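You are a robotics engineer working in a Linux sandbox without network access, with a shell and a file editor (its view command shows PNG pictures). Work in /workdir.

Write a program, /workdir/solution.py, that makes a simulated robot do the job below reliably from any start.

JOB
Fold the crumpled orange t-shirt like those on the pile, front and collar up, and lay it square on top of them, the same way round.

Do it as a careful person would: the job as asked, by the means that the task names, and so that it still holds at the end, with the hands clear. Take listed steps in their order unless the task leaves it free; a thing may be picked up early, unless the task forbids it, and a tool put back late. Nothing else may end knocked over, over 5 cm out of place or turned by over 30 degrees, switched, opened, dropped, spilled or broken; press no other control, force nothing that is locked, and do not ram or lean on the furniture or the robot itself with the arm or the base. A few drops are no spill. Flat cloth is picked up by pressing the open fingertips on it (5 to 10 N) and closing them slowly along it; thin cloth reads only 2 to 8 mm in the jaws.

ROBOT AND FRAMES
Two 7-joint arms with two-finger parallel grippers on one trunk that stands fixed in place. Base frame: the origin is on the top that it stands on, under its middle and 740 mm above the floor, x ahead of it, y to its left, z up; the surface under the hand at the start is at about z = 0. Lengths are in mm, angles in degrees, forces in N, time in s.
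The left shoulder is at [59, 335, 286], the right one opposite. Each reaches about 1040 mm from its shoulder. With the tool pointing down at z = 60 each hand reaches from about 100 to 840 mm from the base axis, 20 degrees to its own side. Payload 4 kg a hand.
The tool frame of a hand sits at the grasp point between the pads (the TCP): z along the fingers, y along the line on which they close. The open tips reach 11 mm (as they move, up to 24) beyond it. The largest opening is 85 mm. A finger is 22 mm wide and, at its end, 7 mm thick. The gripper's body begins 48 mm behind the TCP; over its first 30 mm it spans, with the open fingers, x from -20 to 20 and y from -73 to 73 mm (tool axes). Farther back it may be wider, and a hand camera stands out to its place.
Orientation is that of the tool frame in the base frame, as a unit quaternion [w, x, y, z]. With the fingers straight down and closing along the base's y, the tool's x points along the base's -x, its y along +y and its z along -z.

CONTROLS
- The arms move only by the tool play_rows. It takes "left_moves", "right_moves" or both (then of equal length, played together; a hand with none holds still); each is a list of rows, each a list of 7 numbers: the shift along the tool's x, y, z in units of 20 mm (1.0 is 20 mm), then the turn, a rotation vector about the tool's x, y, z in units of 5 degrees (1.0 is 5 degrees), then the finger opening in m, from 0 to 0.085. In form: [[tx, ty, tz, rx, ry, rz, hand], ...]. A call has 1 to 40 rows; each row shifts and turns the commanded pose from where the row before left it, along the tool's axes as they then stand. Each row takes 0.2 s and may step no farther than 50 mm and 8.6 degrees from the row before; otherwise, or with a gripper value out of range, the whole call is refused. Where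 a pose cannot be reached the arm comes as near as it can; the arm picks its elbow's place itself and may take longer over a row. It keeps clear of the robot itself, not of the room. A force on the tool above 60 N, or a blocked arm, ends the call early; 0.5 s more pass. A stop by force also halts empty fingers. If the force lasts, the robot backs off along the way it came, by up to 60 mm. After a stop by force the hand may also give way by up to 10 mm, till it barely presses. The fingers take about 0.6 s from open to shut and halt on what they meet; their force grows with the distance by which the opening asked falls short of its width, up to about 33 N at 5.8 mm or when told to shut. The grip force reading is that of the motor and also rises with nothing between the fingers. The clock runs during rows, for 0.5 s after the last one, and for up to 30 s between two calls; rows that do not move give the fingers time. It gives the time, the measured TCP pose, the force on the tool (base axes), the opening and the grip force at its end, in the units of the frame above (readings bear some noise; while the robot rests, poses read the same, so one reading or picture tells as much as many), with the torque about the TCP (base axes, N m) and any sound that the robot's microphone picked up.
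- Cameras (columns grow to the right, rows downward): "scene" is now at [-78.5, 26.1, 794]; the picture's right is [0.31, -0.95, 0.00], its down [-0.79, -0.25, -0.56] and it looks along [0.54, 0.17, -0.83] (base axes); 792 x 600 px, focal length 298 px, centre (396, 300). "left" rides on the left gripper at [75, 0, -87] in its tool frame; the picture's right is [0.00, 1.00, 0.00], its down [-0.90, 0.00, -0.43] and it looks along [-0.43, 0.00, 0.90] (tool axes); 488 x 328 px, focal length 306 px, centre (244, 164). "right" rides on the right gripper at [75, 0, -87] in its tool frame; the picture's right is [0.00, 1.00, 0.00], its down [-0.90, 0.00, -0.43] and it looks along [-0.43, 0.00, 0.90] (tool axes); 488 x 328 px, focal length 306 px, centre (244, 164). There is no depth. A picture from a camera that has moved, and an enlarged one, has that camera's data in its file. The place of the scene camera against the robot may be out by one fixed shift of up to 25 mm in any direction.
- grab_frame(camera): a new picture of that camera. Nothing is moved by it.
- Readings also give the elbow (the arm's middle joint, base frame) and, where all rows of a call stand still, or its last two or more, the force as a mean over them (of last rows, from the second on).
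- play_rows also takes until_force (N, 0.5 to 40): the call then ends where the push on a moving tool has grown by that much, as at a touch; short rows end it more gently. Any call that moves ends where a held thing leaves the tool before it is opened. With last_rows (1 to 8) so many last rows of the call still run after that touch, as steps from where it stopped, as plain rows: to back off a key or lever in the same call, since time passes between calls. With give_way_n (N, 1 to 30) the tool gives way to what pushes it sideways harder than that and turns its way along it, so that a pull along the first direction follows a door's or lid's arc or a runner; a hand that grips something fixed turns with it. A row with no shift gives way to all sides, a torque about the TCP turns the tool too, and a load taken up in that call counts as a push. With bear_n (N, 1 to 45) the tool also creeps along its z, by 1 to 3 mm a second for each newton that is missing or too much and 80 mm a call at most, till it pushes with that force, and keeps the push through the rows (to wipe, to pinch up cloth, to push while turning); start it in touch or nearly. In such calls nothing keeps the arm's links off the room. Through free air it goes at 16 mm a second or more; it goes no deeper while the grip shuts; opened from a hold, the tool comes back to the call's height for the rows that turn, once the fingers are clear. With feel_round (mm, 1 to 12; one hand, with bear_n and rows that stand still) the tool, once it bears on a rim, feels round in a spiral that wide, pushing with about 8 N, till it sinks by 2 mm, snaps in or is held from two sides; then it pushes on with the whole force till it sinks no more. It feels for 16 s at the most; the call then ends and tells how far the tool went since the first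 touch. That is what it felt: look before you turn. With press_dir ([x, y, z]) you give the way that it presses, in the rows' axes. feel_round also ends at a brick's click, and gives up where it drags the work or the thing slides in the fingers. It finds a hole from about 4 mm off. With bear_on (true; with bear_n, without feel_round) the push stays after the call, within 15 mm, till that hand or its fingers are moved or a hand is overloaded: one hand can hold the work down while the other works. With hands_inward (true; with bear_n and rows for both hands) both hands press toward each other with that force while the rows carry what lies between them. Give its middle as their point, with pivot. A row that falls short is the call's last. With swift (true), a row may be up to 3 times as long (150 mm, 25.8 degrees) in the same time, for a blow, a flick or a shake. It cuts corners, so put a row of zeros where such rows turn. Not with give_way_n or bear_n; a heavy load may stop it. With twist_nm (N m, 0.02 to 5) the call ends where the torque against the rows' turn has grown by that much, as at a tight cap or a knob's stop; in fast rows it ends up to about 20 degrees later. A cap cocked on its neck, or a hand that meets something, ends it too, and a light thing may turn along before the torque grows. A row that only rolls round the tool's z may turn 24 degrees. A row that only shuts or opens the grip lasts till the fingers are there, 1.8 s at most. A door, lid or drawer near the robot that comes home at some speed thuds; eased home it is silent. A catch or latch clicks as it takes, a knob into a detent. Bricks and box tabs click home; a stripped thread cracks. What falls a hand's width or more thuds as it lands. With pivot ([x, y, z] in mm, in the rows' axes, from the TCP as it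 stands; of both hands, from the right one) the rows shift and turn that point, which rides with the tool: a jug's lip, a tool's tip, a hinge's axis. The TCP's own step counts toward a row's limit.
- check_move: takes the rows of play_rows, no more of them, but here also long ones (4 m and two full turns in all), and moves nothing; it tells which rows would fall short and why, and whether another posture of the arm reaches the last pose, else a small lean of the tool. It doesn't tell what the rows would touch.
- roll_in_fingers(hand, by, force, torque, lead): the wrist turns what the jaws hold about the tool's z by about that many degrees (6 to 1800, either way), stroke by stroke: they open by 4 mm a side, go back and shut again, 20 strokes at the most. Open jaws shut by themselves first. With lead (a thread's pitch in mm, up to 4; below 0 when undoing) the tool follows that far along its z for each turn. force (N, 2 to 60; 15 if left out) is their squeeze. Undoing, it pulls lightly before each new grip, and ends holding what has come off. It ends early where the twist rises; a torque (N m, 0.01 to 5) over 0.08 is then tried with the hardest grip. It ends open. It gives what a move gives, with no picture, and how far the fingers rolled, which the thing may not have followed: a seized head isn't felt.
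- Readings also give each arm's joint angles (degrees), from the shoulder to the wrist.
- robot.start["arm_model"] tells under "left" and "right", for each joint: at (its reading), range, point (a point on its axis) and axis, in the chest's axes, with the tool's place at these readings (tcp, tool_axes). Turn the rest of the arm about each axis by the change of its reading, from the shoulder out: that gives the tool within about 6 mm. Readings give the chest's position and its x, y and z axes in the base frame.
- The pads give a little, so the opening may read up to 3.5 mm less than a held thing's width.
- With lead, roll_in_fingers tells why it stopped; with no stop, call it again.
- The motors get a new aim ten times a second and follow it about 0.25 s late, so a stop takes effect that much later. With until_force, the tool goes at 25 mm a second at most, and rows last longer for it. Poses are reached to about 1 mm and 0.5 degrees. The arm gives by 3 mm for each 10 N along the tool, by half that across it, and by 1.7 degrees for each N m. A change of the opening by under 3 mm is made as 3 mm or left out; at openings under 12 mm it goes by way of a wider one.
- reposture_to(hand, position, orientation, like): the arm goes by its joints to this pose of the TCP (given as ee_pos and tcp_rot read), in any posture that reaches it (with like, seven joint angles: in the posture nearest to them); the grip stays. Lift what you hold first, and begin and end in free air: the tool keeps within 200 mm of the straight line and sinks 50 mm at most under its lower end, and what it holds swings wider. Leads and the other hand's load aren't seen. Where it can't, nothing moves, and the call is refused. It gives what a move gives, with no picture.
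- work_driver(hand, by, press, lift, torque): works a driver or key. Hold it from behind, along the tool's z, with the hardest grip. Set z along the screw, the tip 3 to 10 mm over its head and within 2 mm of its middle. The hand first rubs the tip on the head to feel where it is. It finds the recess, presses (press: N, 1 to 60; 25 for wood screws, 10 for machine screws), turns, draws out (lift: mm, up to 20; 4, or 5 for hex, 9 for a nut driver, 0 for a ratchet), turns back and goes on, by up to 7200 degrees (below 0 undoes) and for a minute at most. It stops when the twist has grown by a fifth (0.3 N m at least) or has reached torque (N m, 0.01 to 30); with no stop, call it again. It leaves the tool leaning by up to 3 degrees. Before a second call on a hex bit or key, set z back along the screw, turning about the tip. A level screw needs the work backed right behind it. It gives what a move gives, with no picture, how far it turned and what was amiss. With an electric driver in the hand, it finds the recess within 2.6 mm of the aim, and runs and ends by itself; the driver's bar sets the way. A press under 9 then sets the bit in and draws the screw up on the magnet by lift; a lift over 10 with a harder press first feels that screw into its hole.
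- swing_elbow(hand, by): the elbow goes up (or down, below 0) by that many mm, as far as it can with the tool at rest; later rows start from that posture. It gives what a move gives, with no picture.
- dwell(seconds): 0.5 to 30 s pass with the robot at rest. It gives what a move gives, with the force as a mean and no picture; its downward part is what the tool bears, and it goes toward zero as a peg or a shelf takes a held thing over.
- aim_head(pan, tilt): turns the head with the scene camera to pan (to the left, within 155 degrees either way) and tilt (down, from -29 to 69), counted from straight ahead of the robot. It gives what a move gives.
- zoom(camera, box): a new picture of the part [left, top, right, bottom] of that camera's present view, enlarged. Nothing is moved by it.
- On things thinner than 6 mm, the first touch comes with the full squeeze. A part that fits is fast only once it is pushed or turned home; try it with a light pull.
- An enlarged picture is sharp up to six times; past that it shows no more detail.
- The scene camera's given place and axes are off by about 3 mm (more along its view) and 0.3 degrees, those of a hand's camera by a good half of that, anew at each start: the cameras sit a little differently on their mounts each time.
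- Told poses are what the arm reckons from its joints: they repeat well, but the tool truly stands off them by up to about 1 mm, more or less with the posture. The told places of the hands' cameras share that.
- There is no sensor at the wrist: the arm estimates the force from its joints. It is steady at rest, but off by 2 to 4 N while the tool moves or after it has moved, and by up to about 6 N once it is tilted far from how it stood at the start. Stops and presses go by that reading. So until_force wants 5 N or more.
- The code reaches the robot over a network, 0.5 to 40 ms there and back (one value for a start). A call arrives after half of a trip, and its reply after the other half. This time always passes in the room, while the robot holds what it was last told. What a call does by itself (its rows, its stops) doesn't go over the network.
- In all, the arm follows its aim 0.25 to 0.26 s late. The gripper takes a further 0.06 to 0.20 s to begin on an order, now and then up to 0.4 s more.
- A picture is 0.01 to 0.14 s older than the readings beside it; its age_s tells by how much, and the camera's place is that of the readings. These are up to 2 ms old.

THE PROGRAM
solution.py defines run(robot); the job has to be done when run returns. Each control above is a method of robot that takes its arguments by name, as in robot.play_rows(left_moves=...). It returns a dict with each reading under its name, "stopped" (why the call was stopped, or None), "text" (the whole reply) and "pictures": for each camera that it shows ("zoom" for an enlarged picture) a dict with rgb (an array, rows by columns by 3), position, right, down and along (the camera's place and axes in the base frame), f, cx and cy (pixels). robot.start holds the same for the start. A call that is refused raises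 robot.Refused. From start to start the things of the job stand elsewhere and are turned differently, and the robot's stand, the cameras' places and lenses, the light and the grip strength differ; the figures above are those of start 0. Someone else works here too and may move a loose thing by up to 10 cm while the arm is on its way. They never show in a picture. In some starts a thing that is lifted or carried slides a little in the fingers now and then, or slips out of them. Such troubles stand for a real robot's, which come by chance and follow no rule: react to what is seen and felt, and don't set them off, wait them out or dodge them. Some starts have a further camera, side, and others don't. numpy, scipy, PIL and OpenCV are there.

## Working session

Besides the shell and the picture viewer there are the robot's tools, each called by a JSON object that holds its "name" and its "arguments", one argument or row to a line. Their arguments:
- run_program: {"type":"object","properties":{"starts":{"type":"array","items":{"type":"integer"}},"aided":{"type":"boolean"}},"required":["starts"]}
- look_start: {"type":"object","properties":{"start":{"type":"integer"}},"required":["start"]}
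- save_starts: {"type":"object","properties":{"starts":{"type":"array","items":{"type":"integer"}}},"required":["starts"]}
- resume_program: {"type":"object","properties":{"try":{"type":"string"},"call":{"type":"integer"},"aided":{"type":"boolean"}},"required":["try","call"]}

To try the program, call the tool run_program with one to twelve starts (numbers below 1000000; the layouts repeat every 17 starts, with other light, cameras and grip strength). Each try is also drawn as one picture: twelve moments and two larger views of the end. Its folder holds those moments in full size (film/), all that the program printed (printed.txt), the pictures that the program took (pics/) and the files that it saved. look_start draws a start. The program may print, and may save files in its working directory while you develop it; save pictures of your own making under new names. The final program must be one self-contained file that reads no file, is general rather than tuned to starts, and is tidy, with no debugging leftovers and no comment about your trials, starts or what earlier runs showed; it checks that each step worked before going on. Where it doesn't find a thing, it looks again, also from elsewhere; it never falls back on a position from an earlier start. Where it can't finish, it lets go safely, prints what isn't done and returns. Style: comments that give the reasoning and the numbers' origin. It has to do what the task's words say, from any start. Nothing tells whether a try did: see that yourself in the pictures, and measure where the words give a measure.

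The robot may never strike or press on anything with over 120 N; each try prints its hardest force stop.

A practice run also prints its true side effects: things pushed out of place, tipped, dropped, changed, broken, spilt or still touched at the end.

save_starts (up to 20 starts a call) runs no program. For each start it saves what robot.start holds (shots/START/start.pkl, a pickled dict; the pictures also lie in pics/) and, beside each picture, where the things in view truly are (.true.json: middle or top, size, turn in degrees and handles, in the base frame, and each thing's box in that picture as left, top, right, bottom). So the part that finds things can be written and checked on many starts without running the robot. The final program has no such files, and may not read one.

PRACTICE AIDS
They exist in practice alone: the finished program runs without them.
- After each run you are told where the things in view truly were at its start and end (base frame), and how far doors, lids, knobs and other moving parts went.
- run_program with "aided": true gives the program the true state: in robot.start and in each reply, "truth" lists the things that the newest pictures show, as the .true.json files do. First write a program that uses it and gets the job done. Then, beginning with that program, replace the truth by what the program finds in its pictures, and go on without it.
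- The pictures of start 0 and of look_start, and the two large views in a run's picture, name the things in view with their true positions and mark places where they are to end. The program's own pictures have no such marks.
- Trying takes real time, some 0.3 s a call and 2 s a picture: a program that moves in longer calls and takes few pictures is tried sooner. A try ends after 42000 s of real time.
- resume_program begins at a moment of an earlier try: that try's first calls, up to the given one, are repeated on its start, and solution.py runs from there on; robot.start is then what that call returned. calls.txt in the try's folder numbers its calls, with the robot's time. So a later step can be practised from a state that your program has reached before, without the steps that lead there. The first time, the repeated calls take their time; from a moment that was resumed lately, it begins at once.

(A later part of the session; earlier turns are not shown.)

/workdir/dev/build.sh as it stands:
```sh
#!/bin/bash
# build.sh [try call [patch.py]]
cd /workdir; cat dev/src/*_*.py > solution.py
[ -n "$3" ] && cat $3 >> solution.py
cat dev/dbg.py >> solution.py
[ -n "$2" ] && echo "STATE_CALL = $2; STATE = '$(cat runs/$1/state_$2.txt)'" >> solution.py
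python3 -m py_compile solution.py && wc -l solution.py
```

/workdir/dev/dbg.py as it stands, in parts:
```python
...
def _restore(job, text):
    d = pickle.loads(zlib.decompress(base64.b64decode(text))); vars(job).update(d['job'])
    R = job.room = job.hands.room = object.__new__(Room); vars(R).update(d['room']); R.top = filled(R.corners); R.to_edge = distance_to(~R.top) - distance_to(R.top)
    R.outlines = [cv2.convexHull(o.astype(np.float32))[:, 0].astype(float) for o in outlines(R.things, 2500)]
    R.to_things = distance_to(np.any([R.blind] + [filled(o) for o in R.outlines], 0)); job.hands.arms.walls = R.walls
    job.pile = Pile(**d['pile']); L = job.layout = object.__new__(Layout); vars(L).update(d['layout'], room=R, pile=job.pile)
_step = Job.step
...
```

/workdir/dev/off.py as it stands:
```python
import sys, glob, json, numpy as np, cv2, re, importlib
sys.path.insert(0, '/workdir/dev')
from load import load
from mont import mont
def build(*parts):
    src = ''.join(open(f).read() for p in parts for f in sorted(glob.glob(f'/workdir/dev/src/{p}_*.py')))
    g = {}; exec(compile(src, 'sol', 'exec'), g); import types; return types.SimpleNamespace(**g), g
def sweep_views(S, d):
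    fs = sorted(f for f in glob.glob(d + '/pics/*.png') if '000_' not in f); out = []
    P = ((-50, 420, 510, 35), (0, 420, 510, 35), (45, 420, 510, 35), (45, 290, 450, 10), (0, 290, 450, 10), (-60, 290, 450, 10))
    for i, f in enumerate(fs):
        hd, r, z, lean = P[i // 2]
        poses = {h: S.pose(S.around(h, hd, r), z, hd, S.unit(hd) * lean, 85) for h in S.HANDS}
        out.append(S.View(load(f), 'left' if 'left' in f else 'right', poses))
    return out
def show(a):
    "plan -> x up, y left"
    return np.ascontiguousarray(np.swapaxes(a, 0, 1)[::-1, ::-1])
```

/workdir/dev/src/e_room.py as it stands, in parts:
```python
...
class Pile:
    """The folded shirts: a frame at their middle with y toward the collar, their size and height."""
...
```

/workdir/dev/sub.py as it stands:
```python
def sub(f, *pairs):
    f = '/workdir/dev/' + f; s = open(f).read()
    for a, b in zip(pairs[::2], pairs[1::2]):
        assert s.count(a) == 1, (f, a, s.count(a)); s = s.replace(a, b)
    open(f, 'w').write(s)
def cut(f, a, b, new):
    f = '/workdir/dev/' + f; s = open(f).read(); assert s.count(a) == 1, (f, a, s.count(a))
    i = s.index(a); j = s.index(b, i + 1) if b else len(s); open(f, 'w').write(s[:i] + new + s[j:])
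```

```bash
cd /workdir/dev/src; cat h_hands.py
```

```text
# ------------------------------------------------------------------ skills

def astride(grip, opening):
    """The pose in which a grip's inner finger stands in its place while the hand is open so far."""
    inward, lean = inward_of(grip)
    slope = np.sin(np.radians(lean))
    corner = 9 * abs(np.sin(np.radians(dot(grip[4:6], unit(grip[3])))))     # a tipped finger stands on its corner
    # The outer finger, 7 mm thick, is aimed 1.5 mm into the table; the arm's give makes 5 N of that.
    return changed(grip, -inward * opening / 2, corner + max(grip[2], (opening + 7) * slope - 1.5) - opening / 2 * slope, opening)


def spanned(poses, span):
    """Poses of both hands, moved apart or together to this distance."""
    line = poses['left'][..., :2] - poses['right'][..., :2]
    shift = line * (span / length(line) - 1)[..., None] / 2
    return {h: poses[h] + np.concatenate([sign * shift, 0 * poses[h][..., 2:]], -1) for h, sign in pair(1)}


def bridge(start, end, bulge):
    """A way from some poses to others for hands that hold the shirt: up first, and never farther apart."""
    share = np.array([0, .15, .3, .5, .7, .85, 1])

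    def between(a, b):
        return np.linspace(a, b, 21)[np.rint(20 * share).astype(int)]

    ways = {h: between(start[h], end[h]) for h in start}
    middle = np.mean([way[:, :2] for way in ways.values()], 0)
    middle += unit(bearing(middle)) * bulge * np.sin(np.pi * share)[:, None]
    half = 0
    if len(ways) == 2:
        spans = [length(poses['left'][:2] - poses['right'][:2]) for poses in (start, end)]
        half = unit(90 + between(slant(start), slant(end))) * between(*spans)[:, None] / 2
    for hand, way in ways.items():
        way[:, :2] = middle + half * dict(pair(1))[hand]
        way[:, 2] = np.interp(share, (0, .5), (max(start[hand][2], CLEAR), end[hand][2]))
        way[:, 3] = heading(hand, way) + between(*[wrap(p[hand][3] - heading(hand, p[hand])) for p in (start, end)])
        way[:, 6] = 0
    return {h: list(way) for h, way in ways.items()}


class Hands:
    """Looking, pinching, leading the cloth and letting it go."""

    def __init__(self, robot):
        self.robot, self.arms, self.room, self.holding = robot, Arms(robot), None, []

    def view(self, hand):
        return View(self.robot.grab_frame(camera=hand)['pictures'][hand], hand, self.arms.pose)

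    def sweep(self):
        """Views of the whole table, from poses near the robot and high above what stands there."""
        arms, views = self.arms, []
        arms.move({h: [changed(p, around(h, heading(h, p), 330) - p[:2], z=330)] for h, p in arms.pose.items()})
        for hand in HANDS:
            arms.straighten(hand, lookout(hand, np.clip(heading(hand, arms.pose[hand]), -25, 25), 370, 440, 25))
        for place in [(a, 420, 510, 35) for a in (-50, 0, 45)] + [(a, 290, 450, 4) for a in (45, 0, -60)]:
            # The walls are not known yet, so the hands keep their lean: it holds the wrists back over the robot.
            arms.play(paced({h: np.array(arms.swing(h, lookout(h, *place))) for h in HANDS}, 46))
            views += [self.view(h) for h in HANDS]
        return views

    def effort(self, hand, poses):
        """The price of going to poses: about 0.05 a row."""
        now = self.arms.pose[hand]
        roll = wrap(poses[:, 3] - heading(hand, poses)) - wrap(now[3] - heading(hand, now))
        return length(poses[:, :3] - now[:3]) / 900 + abs(roll) / 160

    def look_at(self, points):
        """Bring one camera over the points and the other to where it sees the rest; the hands in that order."""
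        options = {}
        for hand in HANDS:
            poses = vantages(hand, points[:, :2].mean(0))
            balls, strain = strain_of(hand, poses, self.room.walls)
            poses, balls, strain = (part[strain < LIMIT / 2] for part in (poses, balls, strain))
            eye, rays, shown = sights(hand, poses, points)
            # Near and steep is best: then the unknown height of the cloth matters least.
            blur = (length(rays) / 500 + 4 * (length(rays[..., :2]) / rays[..., 2]) ** 2).mean(1)
            options[hand] = poses, balls, eye, rays, shown, strain + self.effort(hand, poses), blur
        scores = {h: cost + blur + 30 * (~shown).mean(1) for h, (*_, shown, cost, blur) in options.items()}
        first = min(HANDS, key=lambda h: scores[h].min() if len(scores[h]) else np.inf)
        second = OTHER[first]
        goal, goal_balls, goal_eye, goal_rays, seen = (part[scores[first].argmin()] for part in options[first][:5])
        poses, balls, eye, rays, shown, cost, blur = options[second]
        shown = shown & ~blocked(eye, rays, *covering(first, goal))
        seen = seen & ~blocked(goal_eye, goal_rays, *covering(second, poses))
        score = cost + blur / 8 + 2 * crowding(balls, goal_balls) + (20 * ~seen + 20 * ~(seen | shown) + ~shown).mean(1)
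        self.arms.travel({first: goal, second: poses[score.argmin()]})
        return first, second

    def find_shirt(self, points, height=4):
        """Look at the shirt where it is expected; if it isn't all there, look where it goes on, or everywhere."""
        views = []
        for _ in range(3):
            for hand in self.look_at(at(points, height)):
                views.append(self.view(hand))
                shirt = Shirt(views, self.room, height)
                if shirt.found and shirt.whole:
                    self.room.note(views[:1])
                    return shirt
            if not shirt.found:
                shirt = Shirt(self.sweep(), self.room, height)
                if not shirt.found:
                    raise Trouble('the orange shirt is nowhere in view')
            middle = shirt.outline.mean(0)
            points = middle + 1.25 * (shirt.outline[::20] - middle)
        return shirt

    def park(self, hand, others):
        """A pose for an idle hand, out of the way of the other one and of the cloth that hangs from that."""
        angle, radius, z = grid(range(-105, 106, 15), (270, 350, 430), (250, 350, 450)).T
        now = self.arms.pose[hand]
        poses = np.c_[around(hand, angle, radius), z, angle + np.clip(wrap(now[3] - heading(hand, now)), -90, 90),
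                      unit(angle) * (z[:, None] - 250) / 8, np.full(len(z), OPEN)]
        balls, strain = strain_of(hand, poses, self.room.walls)
        near = crowding(balls[:, None], posture(OTHER[hand], others)[0] * 1.) + excess(length(poses[:, None, :2] - others[:, :2]), 350, 120)
        return poses[np.argmin(strain + near.max(1) + self.effort(hand, poses))]

    def easiest(self, strokes, limit=2 * LIMIT):
        """The number of the stroke that strains the arms least, and that stroke with its tilts; None if none will do."""
        ratings = [rate(self.room, stroke) for stroke in strokes]
        choice = int(np.argmin([strain for strain, _ in ratings]))
        return (choice, ratings[choice][1]) if ratings[choice][0] < limit else None

    def approach(self, stroke, goals):
        """Bring hands to where a stroke begins, and an idle one out of its way."""
        for hand, poses in stroke.items():
            if OTHER[hand] not in stroke:
                along = np.concatenate([np.linspace(a, b, 5) for a, b in zip([goals[hand], *poses], poses)])
                goals[OTHER[hand]] = self.park(OTHER[hand], along)
        self.arms.travel(goals)

    def feel(self, hand):
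        """Lower a hand till it touches; the height of its fingertips there."""
        now = self.arms.pose[hand]
        if not self.arms.play({hand: [changed(now, z=z) for z in np.arange(now[2] - 5, -12, -5)]}, until_force=6):
            raise Trouble('a hand met nothing on its way down')
        return self.arms.pose[hand][2]

    def height_at(self, point):
        """The height of what stands at a point, by touch."""
        found = self.easiest([{h: pose(point, 40, camera, opening=20)[None]} for h in HANDS for camera in range(0, 180, 30)])
        if not found:
            raise Trouble('no hand reaches the pile')
        (hand, (probe,)), = found[1].items()
        self.approach(found[1], {hand: changed(probe, z=CLEAR)})
        height = self.feel(hand) - 9 * np.sin(np.radians(length(probe[4:6])))
        self.arms.move({hand: [changed(self.arms.pose[hand], z=height + CLEAR)]})
        return height

    def aim(self, hand, grip, shirt):
        """Check from close by that the shirt lies as it was seen, and set the grip on its edge anew."""
        view, (inward, lean) = self.view(hand), inward_of(grip)
        spots = grip[:2] + 1.8 * DISC
        depth = np.where(look_up(shirt.to_print, spots) > 30, look_up(shirt.depth, spots), 0)
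        if all(np.mean(shown & (abs(depth) > 22) & ((cloth > .5) != (depth > 0))) > .05
               for cloth, shown in (view.sample(view.orange, at(spots, height)) for height in (8, 25, 45))):
            raise Trouble('the shirt is not where it was seen')
        edge = grip[:2] - inward * (grip[6] - SPARE)
        spots = edge + turned(grid(range(-16, 17), (-7, 0, 7)), bearing(inward))
        cloth, shown = (part.reshape(-1, 3) for part in view.sample(view.orange, at(spots, 1 + lean)))
        first = np.argmax((cloth > .5).any(1))
        return changed(grip, inward * (first - 16)) if first and shown.all() else grip

    def pinch(self, shirt, stroke, heap):
        """Take hold at a stroke's grips: on edges of the cloth, or on a heap of unknown height."""
        grips = {h: poses[0] for h, poses in stroke.items()}
        self.approach(stroke, {h: over(grip) for h, grip in grips.items()})
        if heap:
            for hand in grips:
                self.feel(hand)
            rows = {h: [changed(self.arms.pose[h], opening=o) for o in np.linspace(grip[6], AJAR, 7)] for h, grip in grips.items()}
        else:
            grips = {h: self.aim(h, grip, shirt) for h, grip in grips.items()}
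            rows = {h: [changed(astride(grip, o), opening=max(o, AJAR)) for o in np.linspace(grip[6], 0, 7)] for h, grip in grips.items()}
            self.arms.play({h: [changed(r[0], z=r[0][2] + up) for up in (62, 26, 7, 0)] for h, r in rows.items()})
        self.holding = list(grips)
        if all(inward_of(grip)[1] < 3 for grip in grips.values()):
            self.arms.play(rows, bear_n=7)
        else:
            self.arms.play({h: r[1:] for h, r in rows.items()})
        self.shut()

    def shut(self):
        """The order to shut goes by itself, as one that follows hard on another may be lost.  The squeeze tells if it took."""
        slack = self.holding
        for openings in ((0,), (AJAR, 0), (AJAR, 0)):
            for opening in openings:
                self.arms.play({h: [changed(self.arms.pose[h], opening=opening)] for h in slack})
            self.check_hold()
            slack = [h for h in slack if self.arms.reading[h + '_finger_force'] < 12]
            if not slack:
                break

    def check_hold(self):
        if not all(self.arms.holds(h) for h in self.holding):
            raise Trouble('a hand holds no cloth')

    def carry(self, goals):
        """Bring the cloth to poses of the hands that hold it."""
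        start, plans = {h: self.arms.pose[h] for h in goals}, []
        for bulge in (0, 70, -70, 140):
            plans.append(self.arms.plan(bridge(start, goals, bulge), 42))
            if plans[-1][1] < LIMIT / 2:
                break
        tracks, strain = min(plans, key=lambda plan: plan[1])
        if strain > 2 * LIMIT:
            raise Trouble('no free way for the shirt')
        self.arms.play(tracks)
        self.check_hold()

    def span(self):
        return length(self.arms.pose['left'][:2] - self.arms.pose['right'][:2])

    def stretch(self, span):
        """Draw the hands apart to this span, or till the cloth between them is taut; the span to go on with."""
        if span - self.span() < 8:
            return span
        goals = spanned(self.arms.pose, span)
        count = int((span - self.span()) / 9) + 1
        taut = self.arms.play({h: np.linspace(self.arms.pose[h], goals[h], count + 1)[1:] for h in HANDS}, until_force=5)
        self.check_hold()
        return self.span() - 8 * taut

    def release(self, directions, opening, wipe):
        """Open with the trailing finger standing still, wipe on so far, and rise.

        Wiping smooths the tuft out and leaves nothing on the fingers, but it draws a loose flap along.
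        """
        now, far = self.arms.pose, opening / 2 + wipe
        rows = [(opening / 4, 0), *[(d, 0) for d in np.linspace(opening / 2, far, 4)], (far, 35), (far, 70)]
        self.arms.play({h: [changed(now[h], d * along, now[h][2] + up, np.clip(2 * d, 16, opening)) for d, up in rows]
                        for h, along in directions.items()})
        self.holding = []

    def lead(self, stroke, step, hang=None, span=None, opening=16, wipe=27):
        """Lead the cloth along a stroke in rows of `step` mm, and let it go.

        It is carried to the pose numbered `hang`, and there stretched to `span` at the most.
        """
        rest = {h: poses[hang or 1:] for h, poses in stroke.items()}
        if hang:
            if hang > 1:
                self.arms.move({h: list(poses[1:hang]) for h, poses in stroke.items()}, step)
            if span:
                rest = spanned(rest, min(span, self.span()))
            self.carry({h: poses[0] for h, poses in rest.items()})
            if span:
                rest = spanned(rest, self.stretch(span))
            rest = {h: poses[1:] for h, poses in rest.items()}
        self.arms.move({h: list(poses) for h, poses in rest.items()}, step)
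        self.check_hold()
        self.release({h: unit(bearing(poses[-1] - poses[-2])) for h, poses in stroke.items()}, opening, wipe)

    def let_go(self):
        """After trouble: set down what is still held, open, and lift the hands clear."""
        arms = self.arms
        held = [h for h in self.holding if arms.holds(h)]
        self.holding = []
        steps = [lambda: arms.move({h: [changed(arms.pose[h], z=min(arms.pose[h][2], CLEAR))] for h in held})] if held else []
        steps += [lambda: arms.play({h: [changed(p, opening=max(p[6], THIN))] for h, p in arms.pose.items()}),
                  lambda: arms.move({h: [changed(p, z=max(p[2], 1.5 * CLEAR))] for h, p in arms.pose.items()})]
        for step in steps:
            try:
                step()
            except Trouble as trouble:
                print('while letting go:', trouble)

    def push(self, pile, shift):
        """Slide the pile by the sides of the open fingers, set against its lowest shirt."""
        along, options = unit(bearing(shift)), []
        # The fingers are 22 mm wide.  They lean back, so that the gripper stays clear of the upper shirts.
        contact = -along * (abs(along) @ pile.size / 2 + 12)
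        spots = to_world(pile.frame, np.array([contact - 22 * along, contact + shift]))
        ahead = pile.frame[2] + bearing(shift)
        for hand, flip, lean, sideways in ((h, f, l, s) for h in HANDS for f in (0, 180) for l in (12, 24, 36, 48) for s in (0, 7, -7, 14, -14)):
            poses = np.array([pose(spot, 10 + abs(sideways) * .8, ahead + flip, turned((lean, sideways), ahead), OPEN) for spot in spots])
            strain = strain_of(hand, np.linspace(*poses, 5), self.room.walls)[1].max()
            options.append((strain + abs(lean - 24) / 12 + abs(sideways) / 4, hand, poses))
        strain, hand, poses = min(options, key=lambda option: option[0])
        if strain > 2 * LIMIT:
            raise Trouble('the pile cannot be pushed from there')
        self.approach({hand: poses}, {hand: changed(poses[0], z=poses[0, 2] + CLEAR)})
        back = changed(poses[1], -22 * unit(ahead))
        for goal, step in ((poses[0], 30), (poses[1], 12), (back, 20), (changed(back, z=CLEAR), 45)):
            now = self.arms.pose[hand]
            self.arms.play({hand: paced({hand: np.array([now, [*goal[:3], *now[3:]]])}, step)[hand][1:]})
```

```bash
cd /workdir/dev/src; cat i_job.py; cd ..; cat sum.sh sum2.sh show.sh steps.py pick.py folds.py t8all.sh; nproc; free -g
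```

```text
# --------------------------------------------------------------------- job
STEPS = 60         # a shirt takes about ten steps; the rest leaves room to start over several times


class Job:
    """Looks at the shirt, does the step that its state calls for, and looks again."""

    def __init__(self, robot):
        self.hands, self.chance = Hands(robot), np.random.default_rng(0)
        self.room = self.pile = self.layout = None
        self.expected = None            # points that the shirt should now cover
        self.done = ['drop']            # the strokes since it was last a heap
        self.frame = None               # the frame in which the last one ended
        self.misses = 0                 # steps in a row that went wrong
        self.displaced = np.zeros(2)    # how far the hands have slid the pile from its place

    def survey(self):
        views = self.hands.sweep()
        self.room = self.hands.room = Room(views)
        self.hands.arms.walls = self.room.walls
        shirt, outline = Shirt(views, self.room, 20), self.room.pile_outline()
        if not shirt.found or outline is None:
            raise Trouble('the shirt or the pile was not found')
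        self.expected = shirt.outline[::20]
        top = self.hands.height_at(rectangle(outline, 0)[0][:2])
        if top < 10:
            raise Trouble('the pile is not where it was seen')
        self.pile = self.find_pile(outline, top)
        self.layout = Layout(self.room, self.pile)

    def find_pile(self, outline, top):
        """Measure the pile near an outline; look wider if it is not all there."""
        for scale in (1.3, 2.2, 3):
            middle = outline.mean(0)
            view = self.hands.view(self.hands.look_at(at(middle + scale * (border(outline, 60) - middle), top))[0])
            pile = self.room.measure_pile(view, outline, top)
            if pile:
                self.room.note([view])
                return pile
        raise Trouble('the pile was not found')

    def do(self, name, shirt, options, shape, limit=2 * LIMIT, **how):
        """Do the easiest of some strokes, each given with the frame in which it leaves that shape; False if none will do."""
        found = self.hands.easiest([stroke for stroke, _ in options], limit)
        if not found:
            return False
        stroke, frame = found[1], options[found[0]][1]
        self.expected = shirt.outline[::20]
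        self.hands.pinch(shirt, stroke, name == 'heap')
        # Should the cloth slip from here on, it lies anyhow between the two places.
        self.expected = np.r_[self.expected, to_world(frame, shape)]
        self.done = ['drop'] if name == 'heap' else self.done + ['drop']
        self.hands.lead(stroke, **how)
        self.done[-1], self.frame, self.expected = name, frame, to_world(frame, shape)
        return True

    # Unfolding.  Whatever point a shirt hangs from, its lowest point is a sleeve or a hem corner.  Hung from that,
    # the lowest is the one diagonally opposite.  Held by these two, it shows a third; held by two neighbours,
    # it falls open.

    def drag(self, name, shirt, grips):
        options = [(joined({h: [g]}, put(frame, drag(h))), frame) for g in grips for h, frame in self.layout.drags.items()]
        return self.do(name, shirt, options, DRAGGED, step=42, hang=1)

    def drag_heap(self, shirt):
        spots = grid(*[range(-250, 251, 25)] * 2) + shirt.outline.mean(0)
        spots = self.chance.permutation(spots[look_up(shirt.depth, spots) > min(30, shirt.depth.max() / 3)])[:12]
        heights = 12 + self.pile.top * look_up(filled(self.pile.outline()), spots)
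        return self.drag('heap', shirt, [pose(spot, z, a + 90, 2 * unit(a), 60) for spot, z in zip(spots, heights) for a in (0, 90)])

    def drag_tip(self, shirt):
        if self.done[-1] != 'heap':
            return False
        tip = shirt.farthest(self.frame[:2])
        return self.drag('tip', shirt, [grip(tip, shirt.inward(tip) + turn) for turn in (0, -25, 25)])

    def spread(self, shirt):
        if self.done[-1] == 'tip':
            trailing = shirt.farthest(self.frame[:2])
            tips, span = (trailing, shirt.farthest(trailing)), 380      # slack, so that the free tips hang out
        elif self.done[-1] in ('spread', 'hem', 'turn') and self.done.count('spread') < 6:
            tips, span = shirt.neighbours(self.frame), 470              # from cuff to cuff
        else:
            return False
        frame = self.layout.spread
        lay = put(frame, spread(self.layout.spread_side, span))
        options = [(joined({h: [grip(tip, shirt.inward(tip) + turn)] for h, tip, turn in zip(hands, tips, turns)}, lay), frame)
                   for hands in (HANDS, HANDS[::-1]) for turns in grid(*[(0, -25, 25)] * 2)]
        return self.do('spread', shirt, options, SPREAD, step=32, hang=1, span=span)

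    # Laying it flat and face down.  Which face a lay by the hem leaves up depends on which corner the left hand
    # takes.  If the arms would have to cross for that, the shirt is first turned by spreading it from one side.

    def hem_stroke(self, frame, side, *edges):
        return joined(put(frame, take_hem(side, *edges)), put(self.layout.flat, lay_by_hem(-self.layout.side)))

    def lay_by_hem(self, shirt, frame, half, side, limit):
        edges = [-shirt.edge(frame, 1, -1, s * (half - 10)) for _, s in pair(side)]
        return self.do('hem', shirt, [(self.hem_stroke(frame, side, half, edges), self.layout.flat)], FLAT, limit,
                       step=30, hang=1, span=2 * HEM - 24)

    def turn(self, shirt, frame, sides, corner):
        """Spread it from one of these sides, so that the left hand can then take the hem's corner on side `corner`."""
        options, place, side = [], self.layout.spread, self.layout.spread_side
        for held, (sleeve_hand, s) in ((held, sleeve) for held in sides for sleeve in pair(side)):
            stroke = joined(put(frame, shirt.side_grips(frame, held, sleeve_hand)), put(place, spread(side, 335)))
            # The side that is held ends on side s of the shirt's new frame.
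            then = self.hem_stroke(sideways(place, -s), corner * held * s)
            options.append((rate(self.room, stroke)[0] + rate(self.room, then)[0], stroke))
        strain, stroke = min(options, key=lambda option: option[0])
        return strain < 2 * LIMIT and self.do('turn', shirt, [(stroke, place)], SPREAD, step=32, hang=1, span=335)

    def flatten(self, shirt):
        """If the hem lies open, bring the shirt nearer to lying flat and face down; once it does, begin to fold."""
        hem = shirt.hem()
        if not hem or len(self.done) > 18:
            return False
        frame, misfit = shirt.fit(BODY, hem[0])
        laid = self.done[-1] == 'hem'
        if laid and misfit > 30:                   # it was not held by its true corners
            return False
        corner = self.layout.side if shirt.shows_print else -self.layout.side
        # A sleeve that is tucked under would show on the front.  It falls out when the shirt hangs from the other one.
        out = [s for s in (1, -1) if max(s * to_local(frame, shirt.outline)[:, 0]) > HEM + 12]
        tucked = len(out) < 2 and self.done.count('turn') < 3
        if misfit < 14 and not shirt.shows_print and not tucked and self.layout.handy(frame):
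            if self.fold_side(shirt, frame, 1, self.pile.body[0] / 2):
                return True
        if not (laid and tucked) and self.lay_by_hem(shirt, *hem, corner, LIMIT if self.done[-1] == 'turn' else LIMIT / 2):
            return True
        if misfit < 30 and any(self.turn(shirt, frame, sides, corner) for sides in (out or (1, -1), (1, -1))):
            return True
        return any(self.lay_by_hem(shirt, *hem, side, limit) for limit in (LIMIT, 2 * LIMIT) for side in (corner, -corner))

    # Folding and stacking.

    def fold_side(self, shirt, frame, side, half_width):
        options = [(put(frame, fold_side(shirt.side_grips(frame, side, h), side, half_width, 8)), frame) for h in HANDS]
        return self.do('side', shirt, options, FLAT, step=25, opening=32, wipe=6)

    def halve(self, shirt, frame, size):
        """Fold the strip in half, after drawing it nearer if that makes the rest easier."""
        side, half_span, frame = -self.layout.side, size[0] / 2 - 16, moved(frame, 0, -size[1] / 2)
        distance = min(TOWS, key=lambda d: self.layout.finishing(frame, d))
        if distance and self.done[-2:] != ['tow'] * 2:
            return self.do('tow', shirt, [(put(frame, tow(side, half_span, distance)), moved(frame, 0, -distance))], STRIP, step=25)
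        edges = [shirt.edge(frame, 1, 1, s * half_span) for _, s in pair(side)]
        return self.do('half', shirt, [(put(frame, fold_in_half(side, half_span, edges, 10)), frame)], STRIP, step=32)

    def slide_pile(self, shift):
        before = self.pile
        self.hands.push(before, shift)
        self.pile = Pile(moved(before.frame, *shift), before.size, before.top)
        try:
            self.pile = self.find_pile(self.pile.outline(), before.top)
        finally:
            self.displaced += self.pile.frame[:2] - before.frame[:2]

    def stack(self, shirt, frame, size):
        side, half_span = self.layout.side, size[0] / 2 - 22
        self.pile = self.find_pile(self.pile.outline(), self.pile.top)
        shift = self.layout.pile_place(self.pile, side)[1]
        if shift.any():
            self.slide_pile(shift)
        stroke = joined(put(frame, take_packet(side, half_span, size[1])),
                        put(self.pile.frame, lay_packet(side, half_span, size[1], self.pile.top)))
        return self.do('stack', shirt, [(stroke, self.pile.frame)], self.pile.local(60),
                       step=22, hang=3, span=2 * half_span + 4, opening=45, wipe=0)

    def fold(self, shirt):
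        """Do the next fold if the shirt lies as the last one should have left it."""
        if self.done[-1] not in ('side', 'tow', 'half'):
            return False
        width, long = self.pile.body
        frame, size, stray = shirt.squared(self.frame[2])
        if stray < 20 and abs(size[0] - width) < 24:
            if self.done[-1] == 'half':
                return shirt.shows_print and abs(size[1] - long) < 18 and self.stack(shirt, moved(frame, 0, 0, 180), size)
            return abs(size[1] - NECK[1]) < 24 and self.halve(shirt, frame, size)
        frame, misfit = shirt.fit(BODY[BODY[:, 0] < 60], self.frame)
        off = np.array([shirt.edge(frame, 0, 1, y) for y in range(30, 370, 30)]) - width / 2
        # The second fold makes up half of the first one's error: both the width and the collar's place count.
        return misfit < 16 and abs(off).max() < 18 and self.fold_side(shirt, frame, -1, width / 2 - np.median(off) / 2)

    def neat(self, shirt):
        """Whether the shirt lies square on the pile, print up and the right way round."""
        pile = self.pile
        frame, size, stray = shirt.squared(pile.frame[2])
        corners = to_local(pile.frame, to_world(frame, box(size[0] / 2, -size[1] / 2, size[1] / 2)))
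        beside = self.room.foreign(shirt.views[:1], pile.top)[0] & (shirt.depth > -60)
        return (shirt.shows_print and to_local(frame, shirt.print)[:, 1].mean() < 0 and stray < 15 and not beside.any()
                and abs(size - pile.size + (0, 8)).max() < 22 and abs(corners - pile.local()).max() < 23)

    def step(self):
        """One look and one stroke; tells whether the shirt lies neatly on the pile."""
        if not self.layout:
            self.survey()
        stacked = self.done[-1] == 'stack'
        shirt = self.hands.find_shirt(self.expected, 4 + stacked * (self.pile.top + 4))
        if stacked and self.neat(shirt):
            return True
        if self.layout.outdated():
            with suppress(Trouble):                # the shirt may hide part of it
                self.pile = self.find_pile(self.pile.outline(), self.pile.top)
            self.layout = Layout(self.room, self.pile)
        actions = self.fold, self.flatten, self.spread, self.drag_tip, self.drag_heap
        if not any(action(shirt) for action in actions[-1 if self.misses > 2 else 0:]):
            raise Trouble('the shirt lies out of reach')
        return False

    def restore_pile(self, stacked):
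        """Slide the pile back to its place.  With the shirt on top, that shows how far it went."""
        def middle():
            shirt = self.hands.find_shirt(to_world(self.pile.frame, self.pile.local(60)), self.pile.top + 8)
            return shirt.squared(self.pile.frame[2])[0]

        for _ in range(3):
            if length(self.displaced) < 25:
                return True
            back = turned(-self.displaced, -self.pile.frame[2])
            back *= abs(back) == abs(back).max()
            try:
                if not stacked:
                    self.slide_pile(back)
                    continue
                before = middle()
                self.hands.push(self.pile, back)
                self.pile.frame = moved(self.pile.frame, *back)
                went = middle() - before
                self.pile.frame = moved(self.pile.frame, *-back) + went
                self.displaced += went[:2]
            except Trouble as trouble:
                print('While sliding the pile back:', trouble)
                self.hands.let_go()
        return length(self.displaced) < 25


def run(robot):
    job, stacked = Job(robot), False
    for _ in range(STEPS):
        try:
            stacked, job.misses = job.step(), 0
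        except Trouble as trouble:
            print('Trying again:', trouble)
            job.misses += 1
            job.hands.let_go()
        if stacked or job.misses > 8:
            break
    if not job.restore_pile(stacked):
        print('Not done: the pile is not back in its place.')
    if not stacked:
        print('Not done: the shirt does not lie folded and square on the pile.')
#!/bin/bash
for d in /workdir/runs/$1_start*; do echo "#### $d"; grep -v -E "^#|^   (aim|thing)|^== step" $d/log.txt | sed 's/np.float64//g; s/array//g' | cut -c1-${2:-170} | uniq -c | sed 's/^ *1 //'; tail -1 $d/log.txt | cut -c1-60; done
#!/bin/bash
# one line per try: the steps done
for d in /workdir/runs/$1_start*; do echo -n "${d##*/}: "; grep -E "^-- do|too hard|Trying|Not done|capped|neat|Traceback|While|while" $d/log.txt | sed -E "s/^-- do \['([a-z]*)'\] t=([0-9]*).* rating ([0-9.]*)/\1(\3)/; s/ *\(too hard\)/X/; s/Trying again: (.{0,40}).*/[\1]/; s/^ *//" | tr '\n' ' '; echo; done
#!/bin/bash
# show.sh try pattern lines [width]
awk -v a="$2" -v n="$3" '$0 ~ a && !d {f=n; d=1} f>0 {print; f--}' /workdir/runs/$1/log.txt | grep -v -E "thing|^== step| pic " | sed -E 's/^#([0-9]+) \[[0-9]+s (t=[0-9.]+) cpu[0-9.]+\]/#\1 \2/; s/own .*//; s/; the commanded pose.{0,40}\[([-0-9]+,[-0-9]+,[-0-9]+\] F)/ [\1/; s/np.float64//g; s/array//g' | cut -c1-${4:-200}
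"""steps.py try [cols] [first last]: the shirt before each step, seen from above"""
from off import *
from ortho import ortho
import os
d = '/workdir/runs/' + sys.argv[1]; cols = int(sys.argv[2]) if len(sys.argv) > 2 else 5
lo, hi = (int(sys.argv[3]), int(sys.argv[4])) if len(sys.argv) > 4 else (0, 99)
L = open(d + '/log.txt').read().split('== step after call ')[1:]
files = sorted(f for f in glob.glob(d + '/pics/*.png') if '/000_' not in f); pic = dict(zip(map(int, re.findall(r'(?m)^#(\d+) pic', open(d + '/log.txt').read())), files))
ims = []; W = min(1950 // cols, 640); SZ = int(os.environ.get('SZ', 640))
sh = sorted(int(re.findall(r'shirt_(\d+)', f)[0]) for f in glob.glob(d + '/shirt_*.txt'))
for i, blk in enumerate(L):
    if not lo <= i <= hi: continue
    c0 = int(blk.split()[0]); nxt = int(L[i + 1].split()[0]) if i + 1 < len(L) else 1e9
    s = [k for k in sh if c0 < k <= nxt]
    if not s: continue
    o = np.loadtxt(f'{d}/shirt_{s[0]}.txt').reshape(-1, 2); m = (o.max(0) + o.min(0)) / 2
    x0, x1, y0, y1 = int(m[0] - SZ / 2), int(m[0] - SZ / 2) + SZ, int(m[1] - SZ / 2), int(m[1] - SZ / 2) + SZ
    best = None
    for n, cam in re.findall(r'#(\d+) pic (left|right)', blk):
        if int(n) > s[0]: break
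        f = [pic[int(n)]] if int(n) in pic else []
        if not f: continue
        im = ortho(load(f[0]), x0, x1, y0, y1, SZ / W, 4, 0).astype(int)
        sc = ((im[..., 2] < .45 * im[..., 0]) & (im[..., 0] > 40)).sum()
        if best is None or sc > 1.15 * best[0]: best = sc, im, n
    if best is None: continue
    im = np.clip(best[1][..., ::-1] * (200 / np.percentile(best[1], 97)), 0, 255).astype('u1').copy()
    px = lambda p: (int((y1 - p[1]) * W / SZ), int((x1 - p[0]) * W / SZ))
    for p in o[::3]: cv2.circle(im, px(p), 0, (255, 255, 0))
    t = re.search(r'own (\[\[.*?\]\]) neck (\[.*?\])', blk)
    if t:
        for k, p in enumerate(eval(t[1])): cv2.putText(im, str(k), (px(p)[0] - 4, px(p)[1] + 4), 0, .5, (255, 0, 0), 2)
        cv2.putText(im, 'N', (px(eval(t[2]))[0] - 4, px(eval(t[2]))[1] + 4), 0, .5, (255, 0, 0), 2)
    for g in re.findall(r'aim \w+ \[(.*?)\]', blk): cv2.circle(im, px([float(v) for v in g.split()]), 6, (0, 0, 255), 2)
    do = ([None] + list(re.finditer(r"-- do \['(\w+)'.*", blk)))[-1]
    cv2.putText(im, f"{i} #{best[2]} {do[1] if do else ''} {'T' if 'Trying' in blk else ''} @{m.astype(int).tolist()}", (4, 14), 0, .5, (0, 255, 255), 1)
    ims.append(im)
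mont(ims, '/workdir/dev/m.png', cols, W, W)
"""pick.py run 'k:i k:i ...' [cols]: chosen tiles of steps.py from several tries"""
import sys, subprocess, cv2, numpy as np, os
from mont import mont
cols = int(sys.argv[3]) if len(sys.argv) > 3 else 4; ims = []
for w in sys.argv[2].split():
    k, i = w.split(':'); subprocess.run(['python3', 'steps.py', f'{sys.argv[1]}_start{k}', str(cols), i, i])
    im = cv2.imread('m.png'); W = im.shape[0]; im = im[:, :W].copy(); cv2.putText(im, 'start ' + k, (4, W - 6), 0, .5, (0, 255, 255), 1); ims.append(im)
mont(ims, 'm.png', cols, W, W)
"""folds.py run: fold lines after each side fold / half fold, from the saved outlines"""
from off import *
S, g = build('[a-i]'); np.set_printoptions(precision=0, suppress=True, linewidth=250)
for d in sorted(glob.glob(f'/workdir/runs/{sys.argv[1]}*_start*')):
    L = open(d + '/log.txt').read().split('== step after call ')[1:]
    sh = sorted(int(re.findall(r'shirt_(\d+)', f)[0]) for f in glob.glob(d + '/shirt_*.txt')); fr = None
    for i, blk in enumerate(L):
        c0 = int(blk.split()[0]); s = [k for k in sh if c0 < k]
        if not s: continue
        done = re.findall(r"'(\w+)'", blk.split('\n')[0]); o = np.loadtxt(f'{d}/shirt_{s[0]}.txt').reshape(-1, 2)
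        T = object.__new__(S.Shirt); T.trace(o)
        if done[-1] == 'hem' and "do ['side']" in blk:
            fr, mis = T.fit(S.BODY, T.hem()[0]); x, y = S.to_local(fr, T.outline).T
            print(d[14:], 'flat misfit', round(float(mis)), 'hemhalf', [round(T.edge(fr, 0, s, 14)) for s in (1, -1)], 'sleeves', [(round(s * x[j]), round(y[j])) for s in (1, -1) for j in [np.argmax(s * x + y / 2)]], 'len', round(y.max()))
        elif done[-1] == 'side' and fr is not None:
            for s in (1, -1): print('    ', s, np.array([T.edge(fr, 0, s, y) for y in range(20, 390, 40)]), end='')
            t = re.search(r'own (\[\[.*?\]\]) neck (\[.*?\])', blk); print(' neck', S.to_local(fr, np.array(eval(t[2])[:2])), 'top', re.search(r'top ([\d.]+)', blk)[1])
(for a in "0 u" "2 u" "9 u" "14"; do python3 t8.py $a > /tmp/t8_${a% *}.txt 2>&1 & done; wait); for k in 0 2 9 14; do echo "## $k"; sed 's/np.float64//g; s/array//g' /tmp/t8_$k.txt | cut -c1-260; done
2
               total        used        free      shared  buff/cache   available
Mem:               3           0           3           0           0           3
Swap:              0           0           0
```

```bash
cd /workdir/dev; python3 - <<'E'
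from sub import *
sub('dbg.py', "job.pile = Pile(**d['pile']);", "d['pile'].pop('body', 0); job.pile = Pile(**d['pile']);")
E
cp -r src src_022; ./build.sh; time WHY=20 ./t8all.sh 2>&1 | cut -c1-200 | head -150
```

```text
1767 solution.py
bash: line 33: ./t8all.sh: Permission denied
real	0m0.003s
user	0m0.006s
sys	0m0.000s
```

```bash
cd /workdir/dev; ls -la *.sh; chmod +x *.sh; ./build.sh; cat t8.py; cat fake.py; time WHY=20 ./t8all.sh 2>&1 | cut -c1-200 | head -150
```

```text
-rwxr-xr-x 1 agent agent 305 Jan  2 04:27 build.sh
-rw-r--r-- 1 agent agent 161 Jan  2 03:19 last.sh
-rwxr-xr-x 1 agent agent 372 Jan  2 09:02 show.sh
-rwxr-xr-x 1 agent agent 240 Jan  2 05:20 sum.sh
-rw-r--r-- 1 agent agent 357 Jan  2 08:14 sum2.sh
-rw-r--r-- 1 agent agent 201 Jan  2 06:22 t8all.sh
1767 solution.py
"""whole program on a kinematic robot with scripted silhouettes"""
from off import *
from fake import Fake
import time, inspect, os
from why import why
S, g = build('[a-i]'); np.set_printoptions(precision=0, suppress=True, linewidth=250)
k = int(sys.argv[1]); faceup = len(sys.argv) > 2
fr = {0: (655, 484, 46), 14: (619, 448, 46), 2: (129, -555, -89), 9: (79, -505, -89)}[k]
V = sweep_views(S, f'../runs/018_start{k}'); R = S.Room(V)
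W = dict(pile=np.array(fr, float), shirt=S.Shirt(V, R, 20).outline, pr=None, z=4)
PR = np.array([(-35, -90), (35, -90), (0, -10)], float)
def hook(pic):
    im = np.full((328, 488, 3), (150, 140, 125), 'u1')
    rays = S.at(np.moveaxis(np.indices((328, 488))[::-1], 0, -1) - (243.5, 163.5), 306) @ np.array([pic['right'], pic['down'], pic['along']])
    def draw(poly, z, c):
        xy = pic['position'][:2] - rays[..., :2] * (pic['position'][2] - z) / np.minimum(rays[..., 2:], -1)
        im[S.look_up(S.filled(poly), xy)] = c
    if k in (2, 9): draw(max(R.outlines, key=S.area), 20, (110, 130, 145))
    draw(S.to_world(W['pile'], S.box(92, -110, 110)), 38, (50, 90, 50)); draw(S.to_world(W['pile'], PR), 42, (200, 200, 200))
    draw(W['shirt'], W['z'], (170, 110, 40))
    if W['pr'] is not None: draw(W['pr'], W['z'], (200, 200, 200))
    return im
robot = Fake(k, R.walls); robot.hook = hook
sweep = S.Hands.sweep
def sw(self): sweep(self); return V
S.Hands.sweep = sw
FULL = np.r_[S.HALF_OUTLINE, S.HALF_OUTLINE[-2:0:-1] * (-1, 1)]
do = S.Job.do; rate = g['rate']; plan = S.Arms.plan; worst = []
def pl(self, *a, **kw):
    r = plan(self, *a, **kw); worst.append(round(float(r[1]), 1))
    if r[1] > float(os.environ.get('WHY', 999)) and (len(worst) < 2 or abs(worst[-2] - worst[-1]) > 1): print('   WHY', inspect.stack()[2].function, worst[-1], why(S, {h: r[0].get(h, self.pose[h]) for h in S.HANDS}, self.walls))
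    return r
S.Arms.plan = pl
def notes():
    N = robot.notes; out = ''
    if N:
        for i, n in ((1, 'wall'), (2, 'arm'), (3, 'lim')): m = min(N, key=lambda x: x[i]); out += f' {n} {m[i]:.0f}({m[0]}{m[4] if i == 3 else ""})'
        out += f' err {max(n[5] for n in N):.0f} repost {robot.repost}'
    N.clear(); robot.repost = 0; return out
def pf(job, name, shirt, options, shape, *a, **kw):
    global faceup
    L = job.layout; t = robot.r['t']; c = time.process_time(); print('   look', worst, notes()); worst.clear()
    rs = [rate(job.room, o)[0] for o, _ in options]
    ok = do(job, name, shirt, options, shape, *a, **kw)
    print(name, ok, 'rating', round(min(rs), 1), 'plans', worst, 't', t, '->', robot.r['t'], 'cpu', round(time.process_time() - c, 1), notes()); worst.clear()
    if not ok: return ok
    W['pr'] = None
    if name in ('heap', 'tip'):
        n = 290 if name == 'heap' else 470
        W['shirt'] = S.to_world(job.frame, np.array([(0, -20), (70, 120), (80, n - 70), (-50, n), (-80, n - 150), (-50, 80)]))
    elif name == 'spread':
        W['shirt'] = S.to_world(L.spread, np.array([(-205, -15), (0, 50), (205, -15), (110, 220), (135, 250), (110, 330), (10, 290), (-170, 130)] if kw['span'] == 380 else [(-235, -10), (235, -10), (230, 60), (160, 70), (160, 325), (-160, 320), (-160, 70), (-230, 60)]))
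    elif name in ('hem', 'turn'):
        st = options[0][0]; new = L.flat
        if name == 'turn':
            hh = min(S.HANDS, key=lambda h: S.to_local(W['f'], st[h][0][:2])[1]); new = S.sideways(L.spread, np.sign(S.to_local(L.spread, st[hh][-1][:2])[0]))
        if 'f' in W and S.to_local(W['f'], st['left'][0][:2])[0] * S.to_local(new, st['left'][-1][:2])[0] < 0: faceup = not faceup
        W['shirt'] = S.to_world(new, FULL); W['f'] = new
        if faceup: W['pr'] = S.to_world(new, PR + (0, 330))
    elif name == 'side':
        loc = S.to_local(job.frame, S.border(W['shirt'], 5)); s = 1 if loc[:, 0].max() > 120 else -1; loc[:, 0] = s * np.minimum(s * loc[:, 0], 92); W['shirt'] = S.to_world(job.frame, loc)
    elif name == 'tow': W['shirt'] = W['shirt'] + (options[0][0]['left'][1] - options[0][0]['left'][0])[:2]
    elif name == 'half': W['shirt'] = S.to_world(job.frame, S.box(92, 0, 215)); W['pr'] = S.to_world(S.moved(job.frame, 0, 108, 180), PR); W['z'] = 8
    elif name == 'stack':
        W['shirt'] = S.to_world(W['pile'], S.box(94, -112, 112)); W['pr'] = S.to_world(W['pile'], PR); W['z'] = 50
    return ok
S.Job.do = pf
push = S.Hands.push
def pu(self, pile, shift):
    push(self, pile, shift); print('push', shift, worst, robot.r['t'], notes()); worst.clear(); d = S.turned(shift, W['pile'][2]); W['pile'][:2] += d
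    if W['z'] > 30: W['shirt'] = W['shirt'] + d; W['pr'] = W['pr'] + d
S.Hands.push = pu
lay = S.Layout.__init__
def ly(L, *a): lay(L, *a); print(vars(L.pile), {k: v for k, v in vars(L).items() if k not in ('room', 'pile')})
S.Layout.__init__ = ly
g['STEPS'] = int(os.environ.get('N', 14)); mp = S.Room.measure_pile; ims = []
def m2(self, view, near, top):
    r = mp(self, view, near, top)
    if r is None and os.environ.get('PIC'): ims.append((view.colour * (.4 + .6 * view.valid[..., None])).astype('u1')[..., ::-1]); print(view.eye, top); mont(ims, 'm.png', 3, 488, 328)
    return r
S.Room.measure_pile = m2
S.run(robot); print('end', robot.r['t'], time.process_time(), W['pile'], notes())
"""kinematic stand-in for the robot, with the least-norm IK that the simulator uses"""
import numpy as np, pickle, inspect
from scipy.spatial.transform import Rotation as Rot
from kin import Arm
H = ('left', 'right')
def seg(a, b, n): return np.linspace(a, b, n)
class Fake:
    class Refused(Exception): pass
    def __init__(s, k, walls=()):
        s.start = pickle.load(open(f'/workdir/shots/{k}/start.pkl', 'rb')); s.r = {a: b for a, b in s.start.items() if a not in ('pictures', 'arm_model')}; s.hook = None
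        s.A = {h: Arm(s.start, h) for h in H}; s.q = {h: np.array(s.start[h + '_joint angles'], float) for h in H}; s.walls = walls; s.notes = []; s.repost = 0; s.P = {}
        for h in H: s.put(h, *s.get(h))
    def get(s, h):
        q = s.r[h + '_tcp_rot']; return np.array(s.r[h + '_ee_pos'], float), Rot.from_quat([*q[1:], q[0]])
    def put(s, h, p, R):
        s.q[h], e, a, P = s.A[h].ik(p, R.as_matrix(), s.q[h], it=4, pull=0)
        if e > 3: s.q[h], e, a, P = s.A[h].ik(p, R.as_matrix(), s.q[h], it=20, pull=0)
        z = R.as_matrix()[:, 2]; w = p - 310 * z
        s.P[h] = np.r_[seg(P[1], P[3], 6)[2:], seg(P[3], w, 5)[1:], seg(w, p - 95 * z, 4)[1:]]
        q = R.as_quat(); s.r = dict(s.r); s.r[h + '_ee_pos'] = p.tolist(); s.r[h + '_tcp_rot'] = [q[3], *q[:3]]
        s.r[h + '_joint angles'] = s.q[h].tolist(); s.r[h + '_elbow'] = P[3].tolist(); return e
    def play_rows(s, **k):
        n = len(k.get('left_moves') or k['right_moves']); assert n <= 40; wall = arm = lim = 999; err = 0
        for i in range(n):
            for h in H:
                if h + '_moves' not in k: continue
                r = np.array(k[h + '_moves'][i]); p, R = s.get(h)
                if np.linalg.norm(r[:3]) * 20 > 50 or np.linalg.norm(r[3:6]) * 5 > 8.6: raise s.Refused(f'row too long {r}')
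                err = max(err, s.put(h, p + R.apply(r[:3] * 20), R * Rot.from_rotvec(r[3:6] * 5, degrees=True))); s.r[h + '_opening'] = max(r[6] * 1000, 2.); s.r[h + '_finger_force'] = 33.
                L = s.A[h].lim; m = np.minimum(s.q[h] - L[:, 0], L[:, 1] - s.q[h])
                if m.min() < lim: lim, which = m.min(), f'{h[0]}{m.argmin() + 1}'
                for nrm, off in s.walls: wall = min(wall, off - (s.P[h][:, :2] @ nrm).max() - 48)
            arm = min(arm, np.linalg.norm(s.P['left'][:, None] - s.P['right'], axis=-1).min() - 92)
            if 'until_force' in k and n > 12 and len(k) == 2 and p[2] < 66: s.r['stopped'] = 'touch'; break
        else: s.r['stopped'] = None
        who = [x.function for x in inspect.stack(0)[1:8] if x.function not in ('play', 'move', 'travel', '<lambda>')][0]
        s.notes.append((who, wall, arm, lim, which, err)); s.r['t'] = round(s.r['t'] + n * .2 + .5, 1); return s.r
    def reposture_to(s, hand, position, orientation, like):
        s.q[hand] = np.array(like); s.put(hand, np.array(position), Rot.from_quat([*orientation[1:], orientation[0]])); s.r['t'] += 3; s.repost += 1
        assert abs(s.q[hand] - like).max() < 6, (s.q[hand], like); return s.r
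    def dwell(s, seconds): s.r = dict(s.r); s.r['t'] += seconds; return s.r
    def grab_frame(s, camera):
        p, R = s.get(camera); M = R.as_matrix()
        pic = dict(position=p + M @ [75, 0, -87], right=M[:, 1], down=M @ [-.9017, 0, -.4323], along=M @ [-.4323, 0, .9017], f=306., cx=244., cy=164., rgb=np.zeros((328, 488, 3), 'u1'))
        if s.hook: pic['rgb'] = s.hook(pic)
        return dict(s.r, pictures={camera: pic})
## 0
Traceback (most recent call last):
  File "/workdir/dev/t8.py", line 9, in <module>
    V = sweep_views(S, f'../runs/018_start{k}'); R = S.Room(V)
                                                     ~~~~~~^^^
  File "sol", line 643, in __init__
  File "sol", line 594, in find_table
ValueError: Calling nonzero on 0d s is not allowed. Use np.atleast_1d(scalar).nonzero() instead. If the context of this error is of the form `arr[nonzero(cond)]`, just use `arr[cond]`.
## 2
Traceback (most recent call last):
  File "/workdir/dev/t8.py", line 9, in <module>
    V = sweep_views(S, f'../runs/018_start{k}'); R = S.Room(V)
                                                     ~~~~~~^^^
  File "sol", line 643, in __init__
  File "sol", line 594, in find_table
ValueError: Calling nonzero on 0d s is not allowed. Use np.atleast_1d(scalar).nonzero() instead. If the context of this error is of the form `arr[nonzero(cond)]`, just use `arr[cond]`.
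## 9
Traceback (most recent call last):
  File "/workdir/dev/t8.py", line 9, in <module>
    V = sweep_views(S, f'../runs/018_start{k}'); R = S.Room(V)
                                                     ~~~~~~^^^
  File "sol", line 643, in __init__
  File "sol", line 594, in find_table
ValueError: Calling nonzero on 0d s is not allowed. Use np.atleast_1d(scalar).nonzero() instead. If the context of this error is of the form `arr[nonzero(cond)]`, just use `arr[cond]`.
## 14
Traceback (most recent call last):
  File "/workdir/dev/t8.py", line 9, in <module>
    V = sweep_views(S, f'../runs/018_start{k}'); R = S.Room(V)
                                                     ~~~~~~^^^
  File "sol", line 643, in __init__
  File "sol", line 594, in find_table
ValueError: Calling nonzero on 0d s is not allowed. Use np.atleast_1d(scalar).nonzero() instead. If the context of this error is of the form `arr[nonzero(cond)]`, just use `arr[cond]`.
real	0m1.663s
user	0m1.936s
sys	0m0.337s
```

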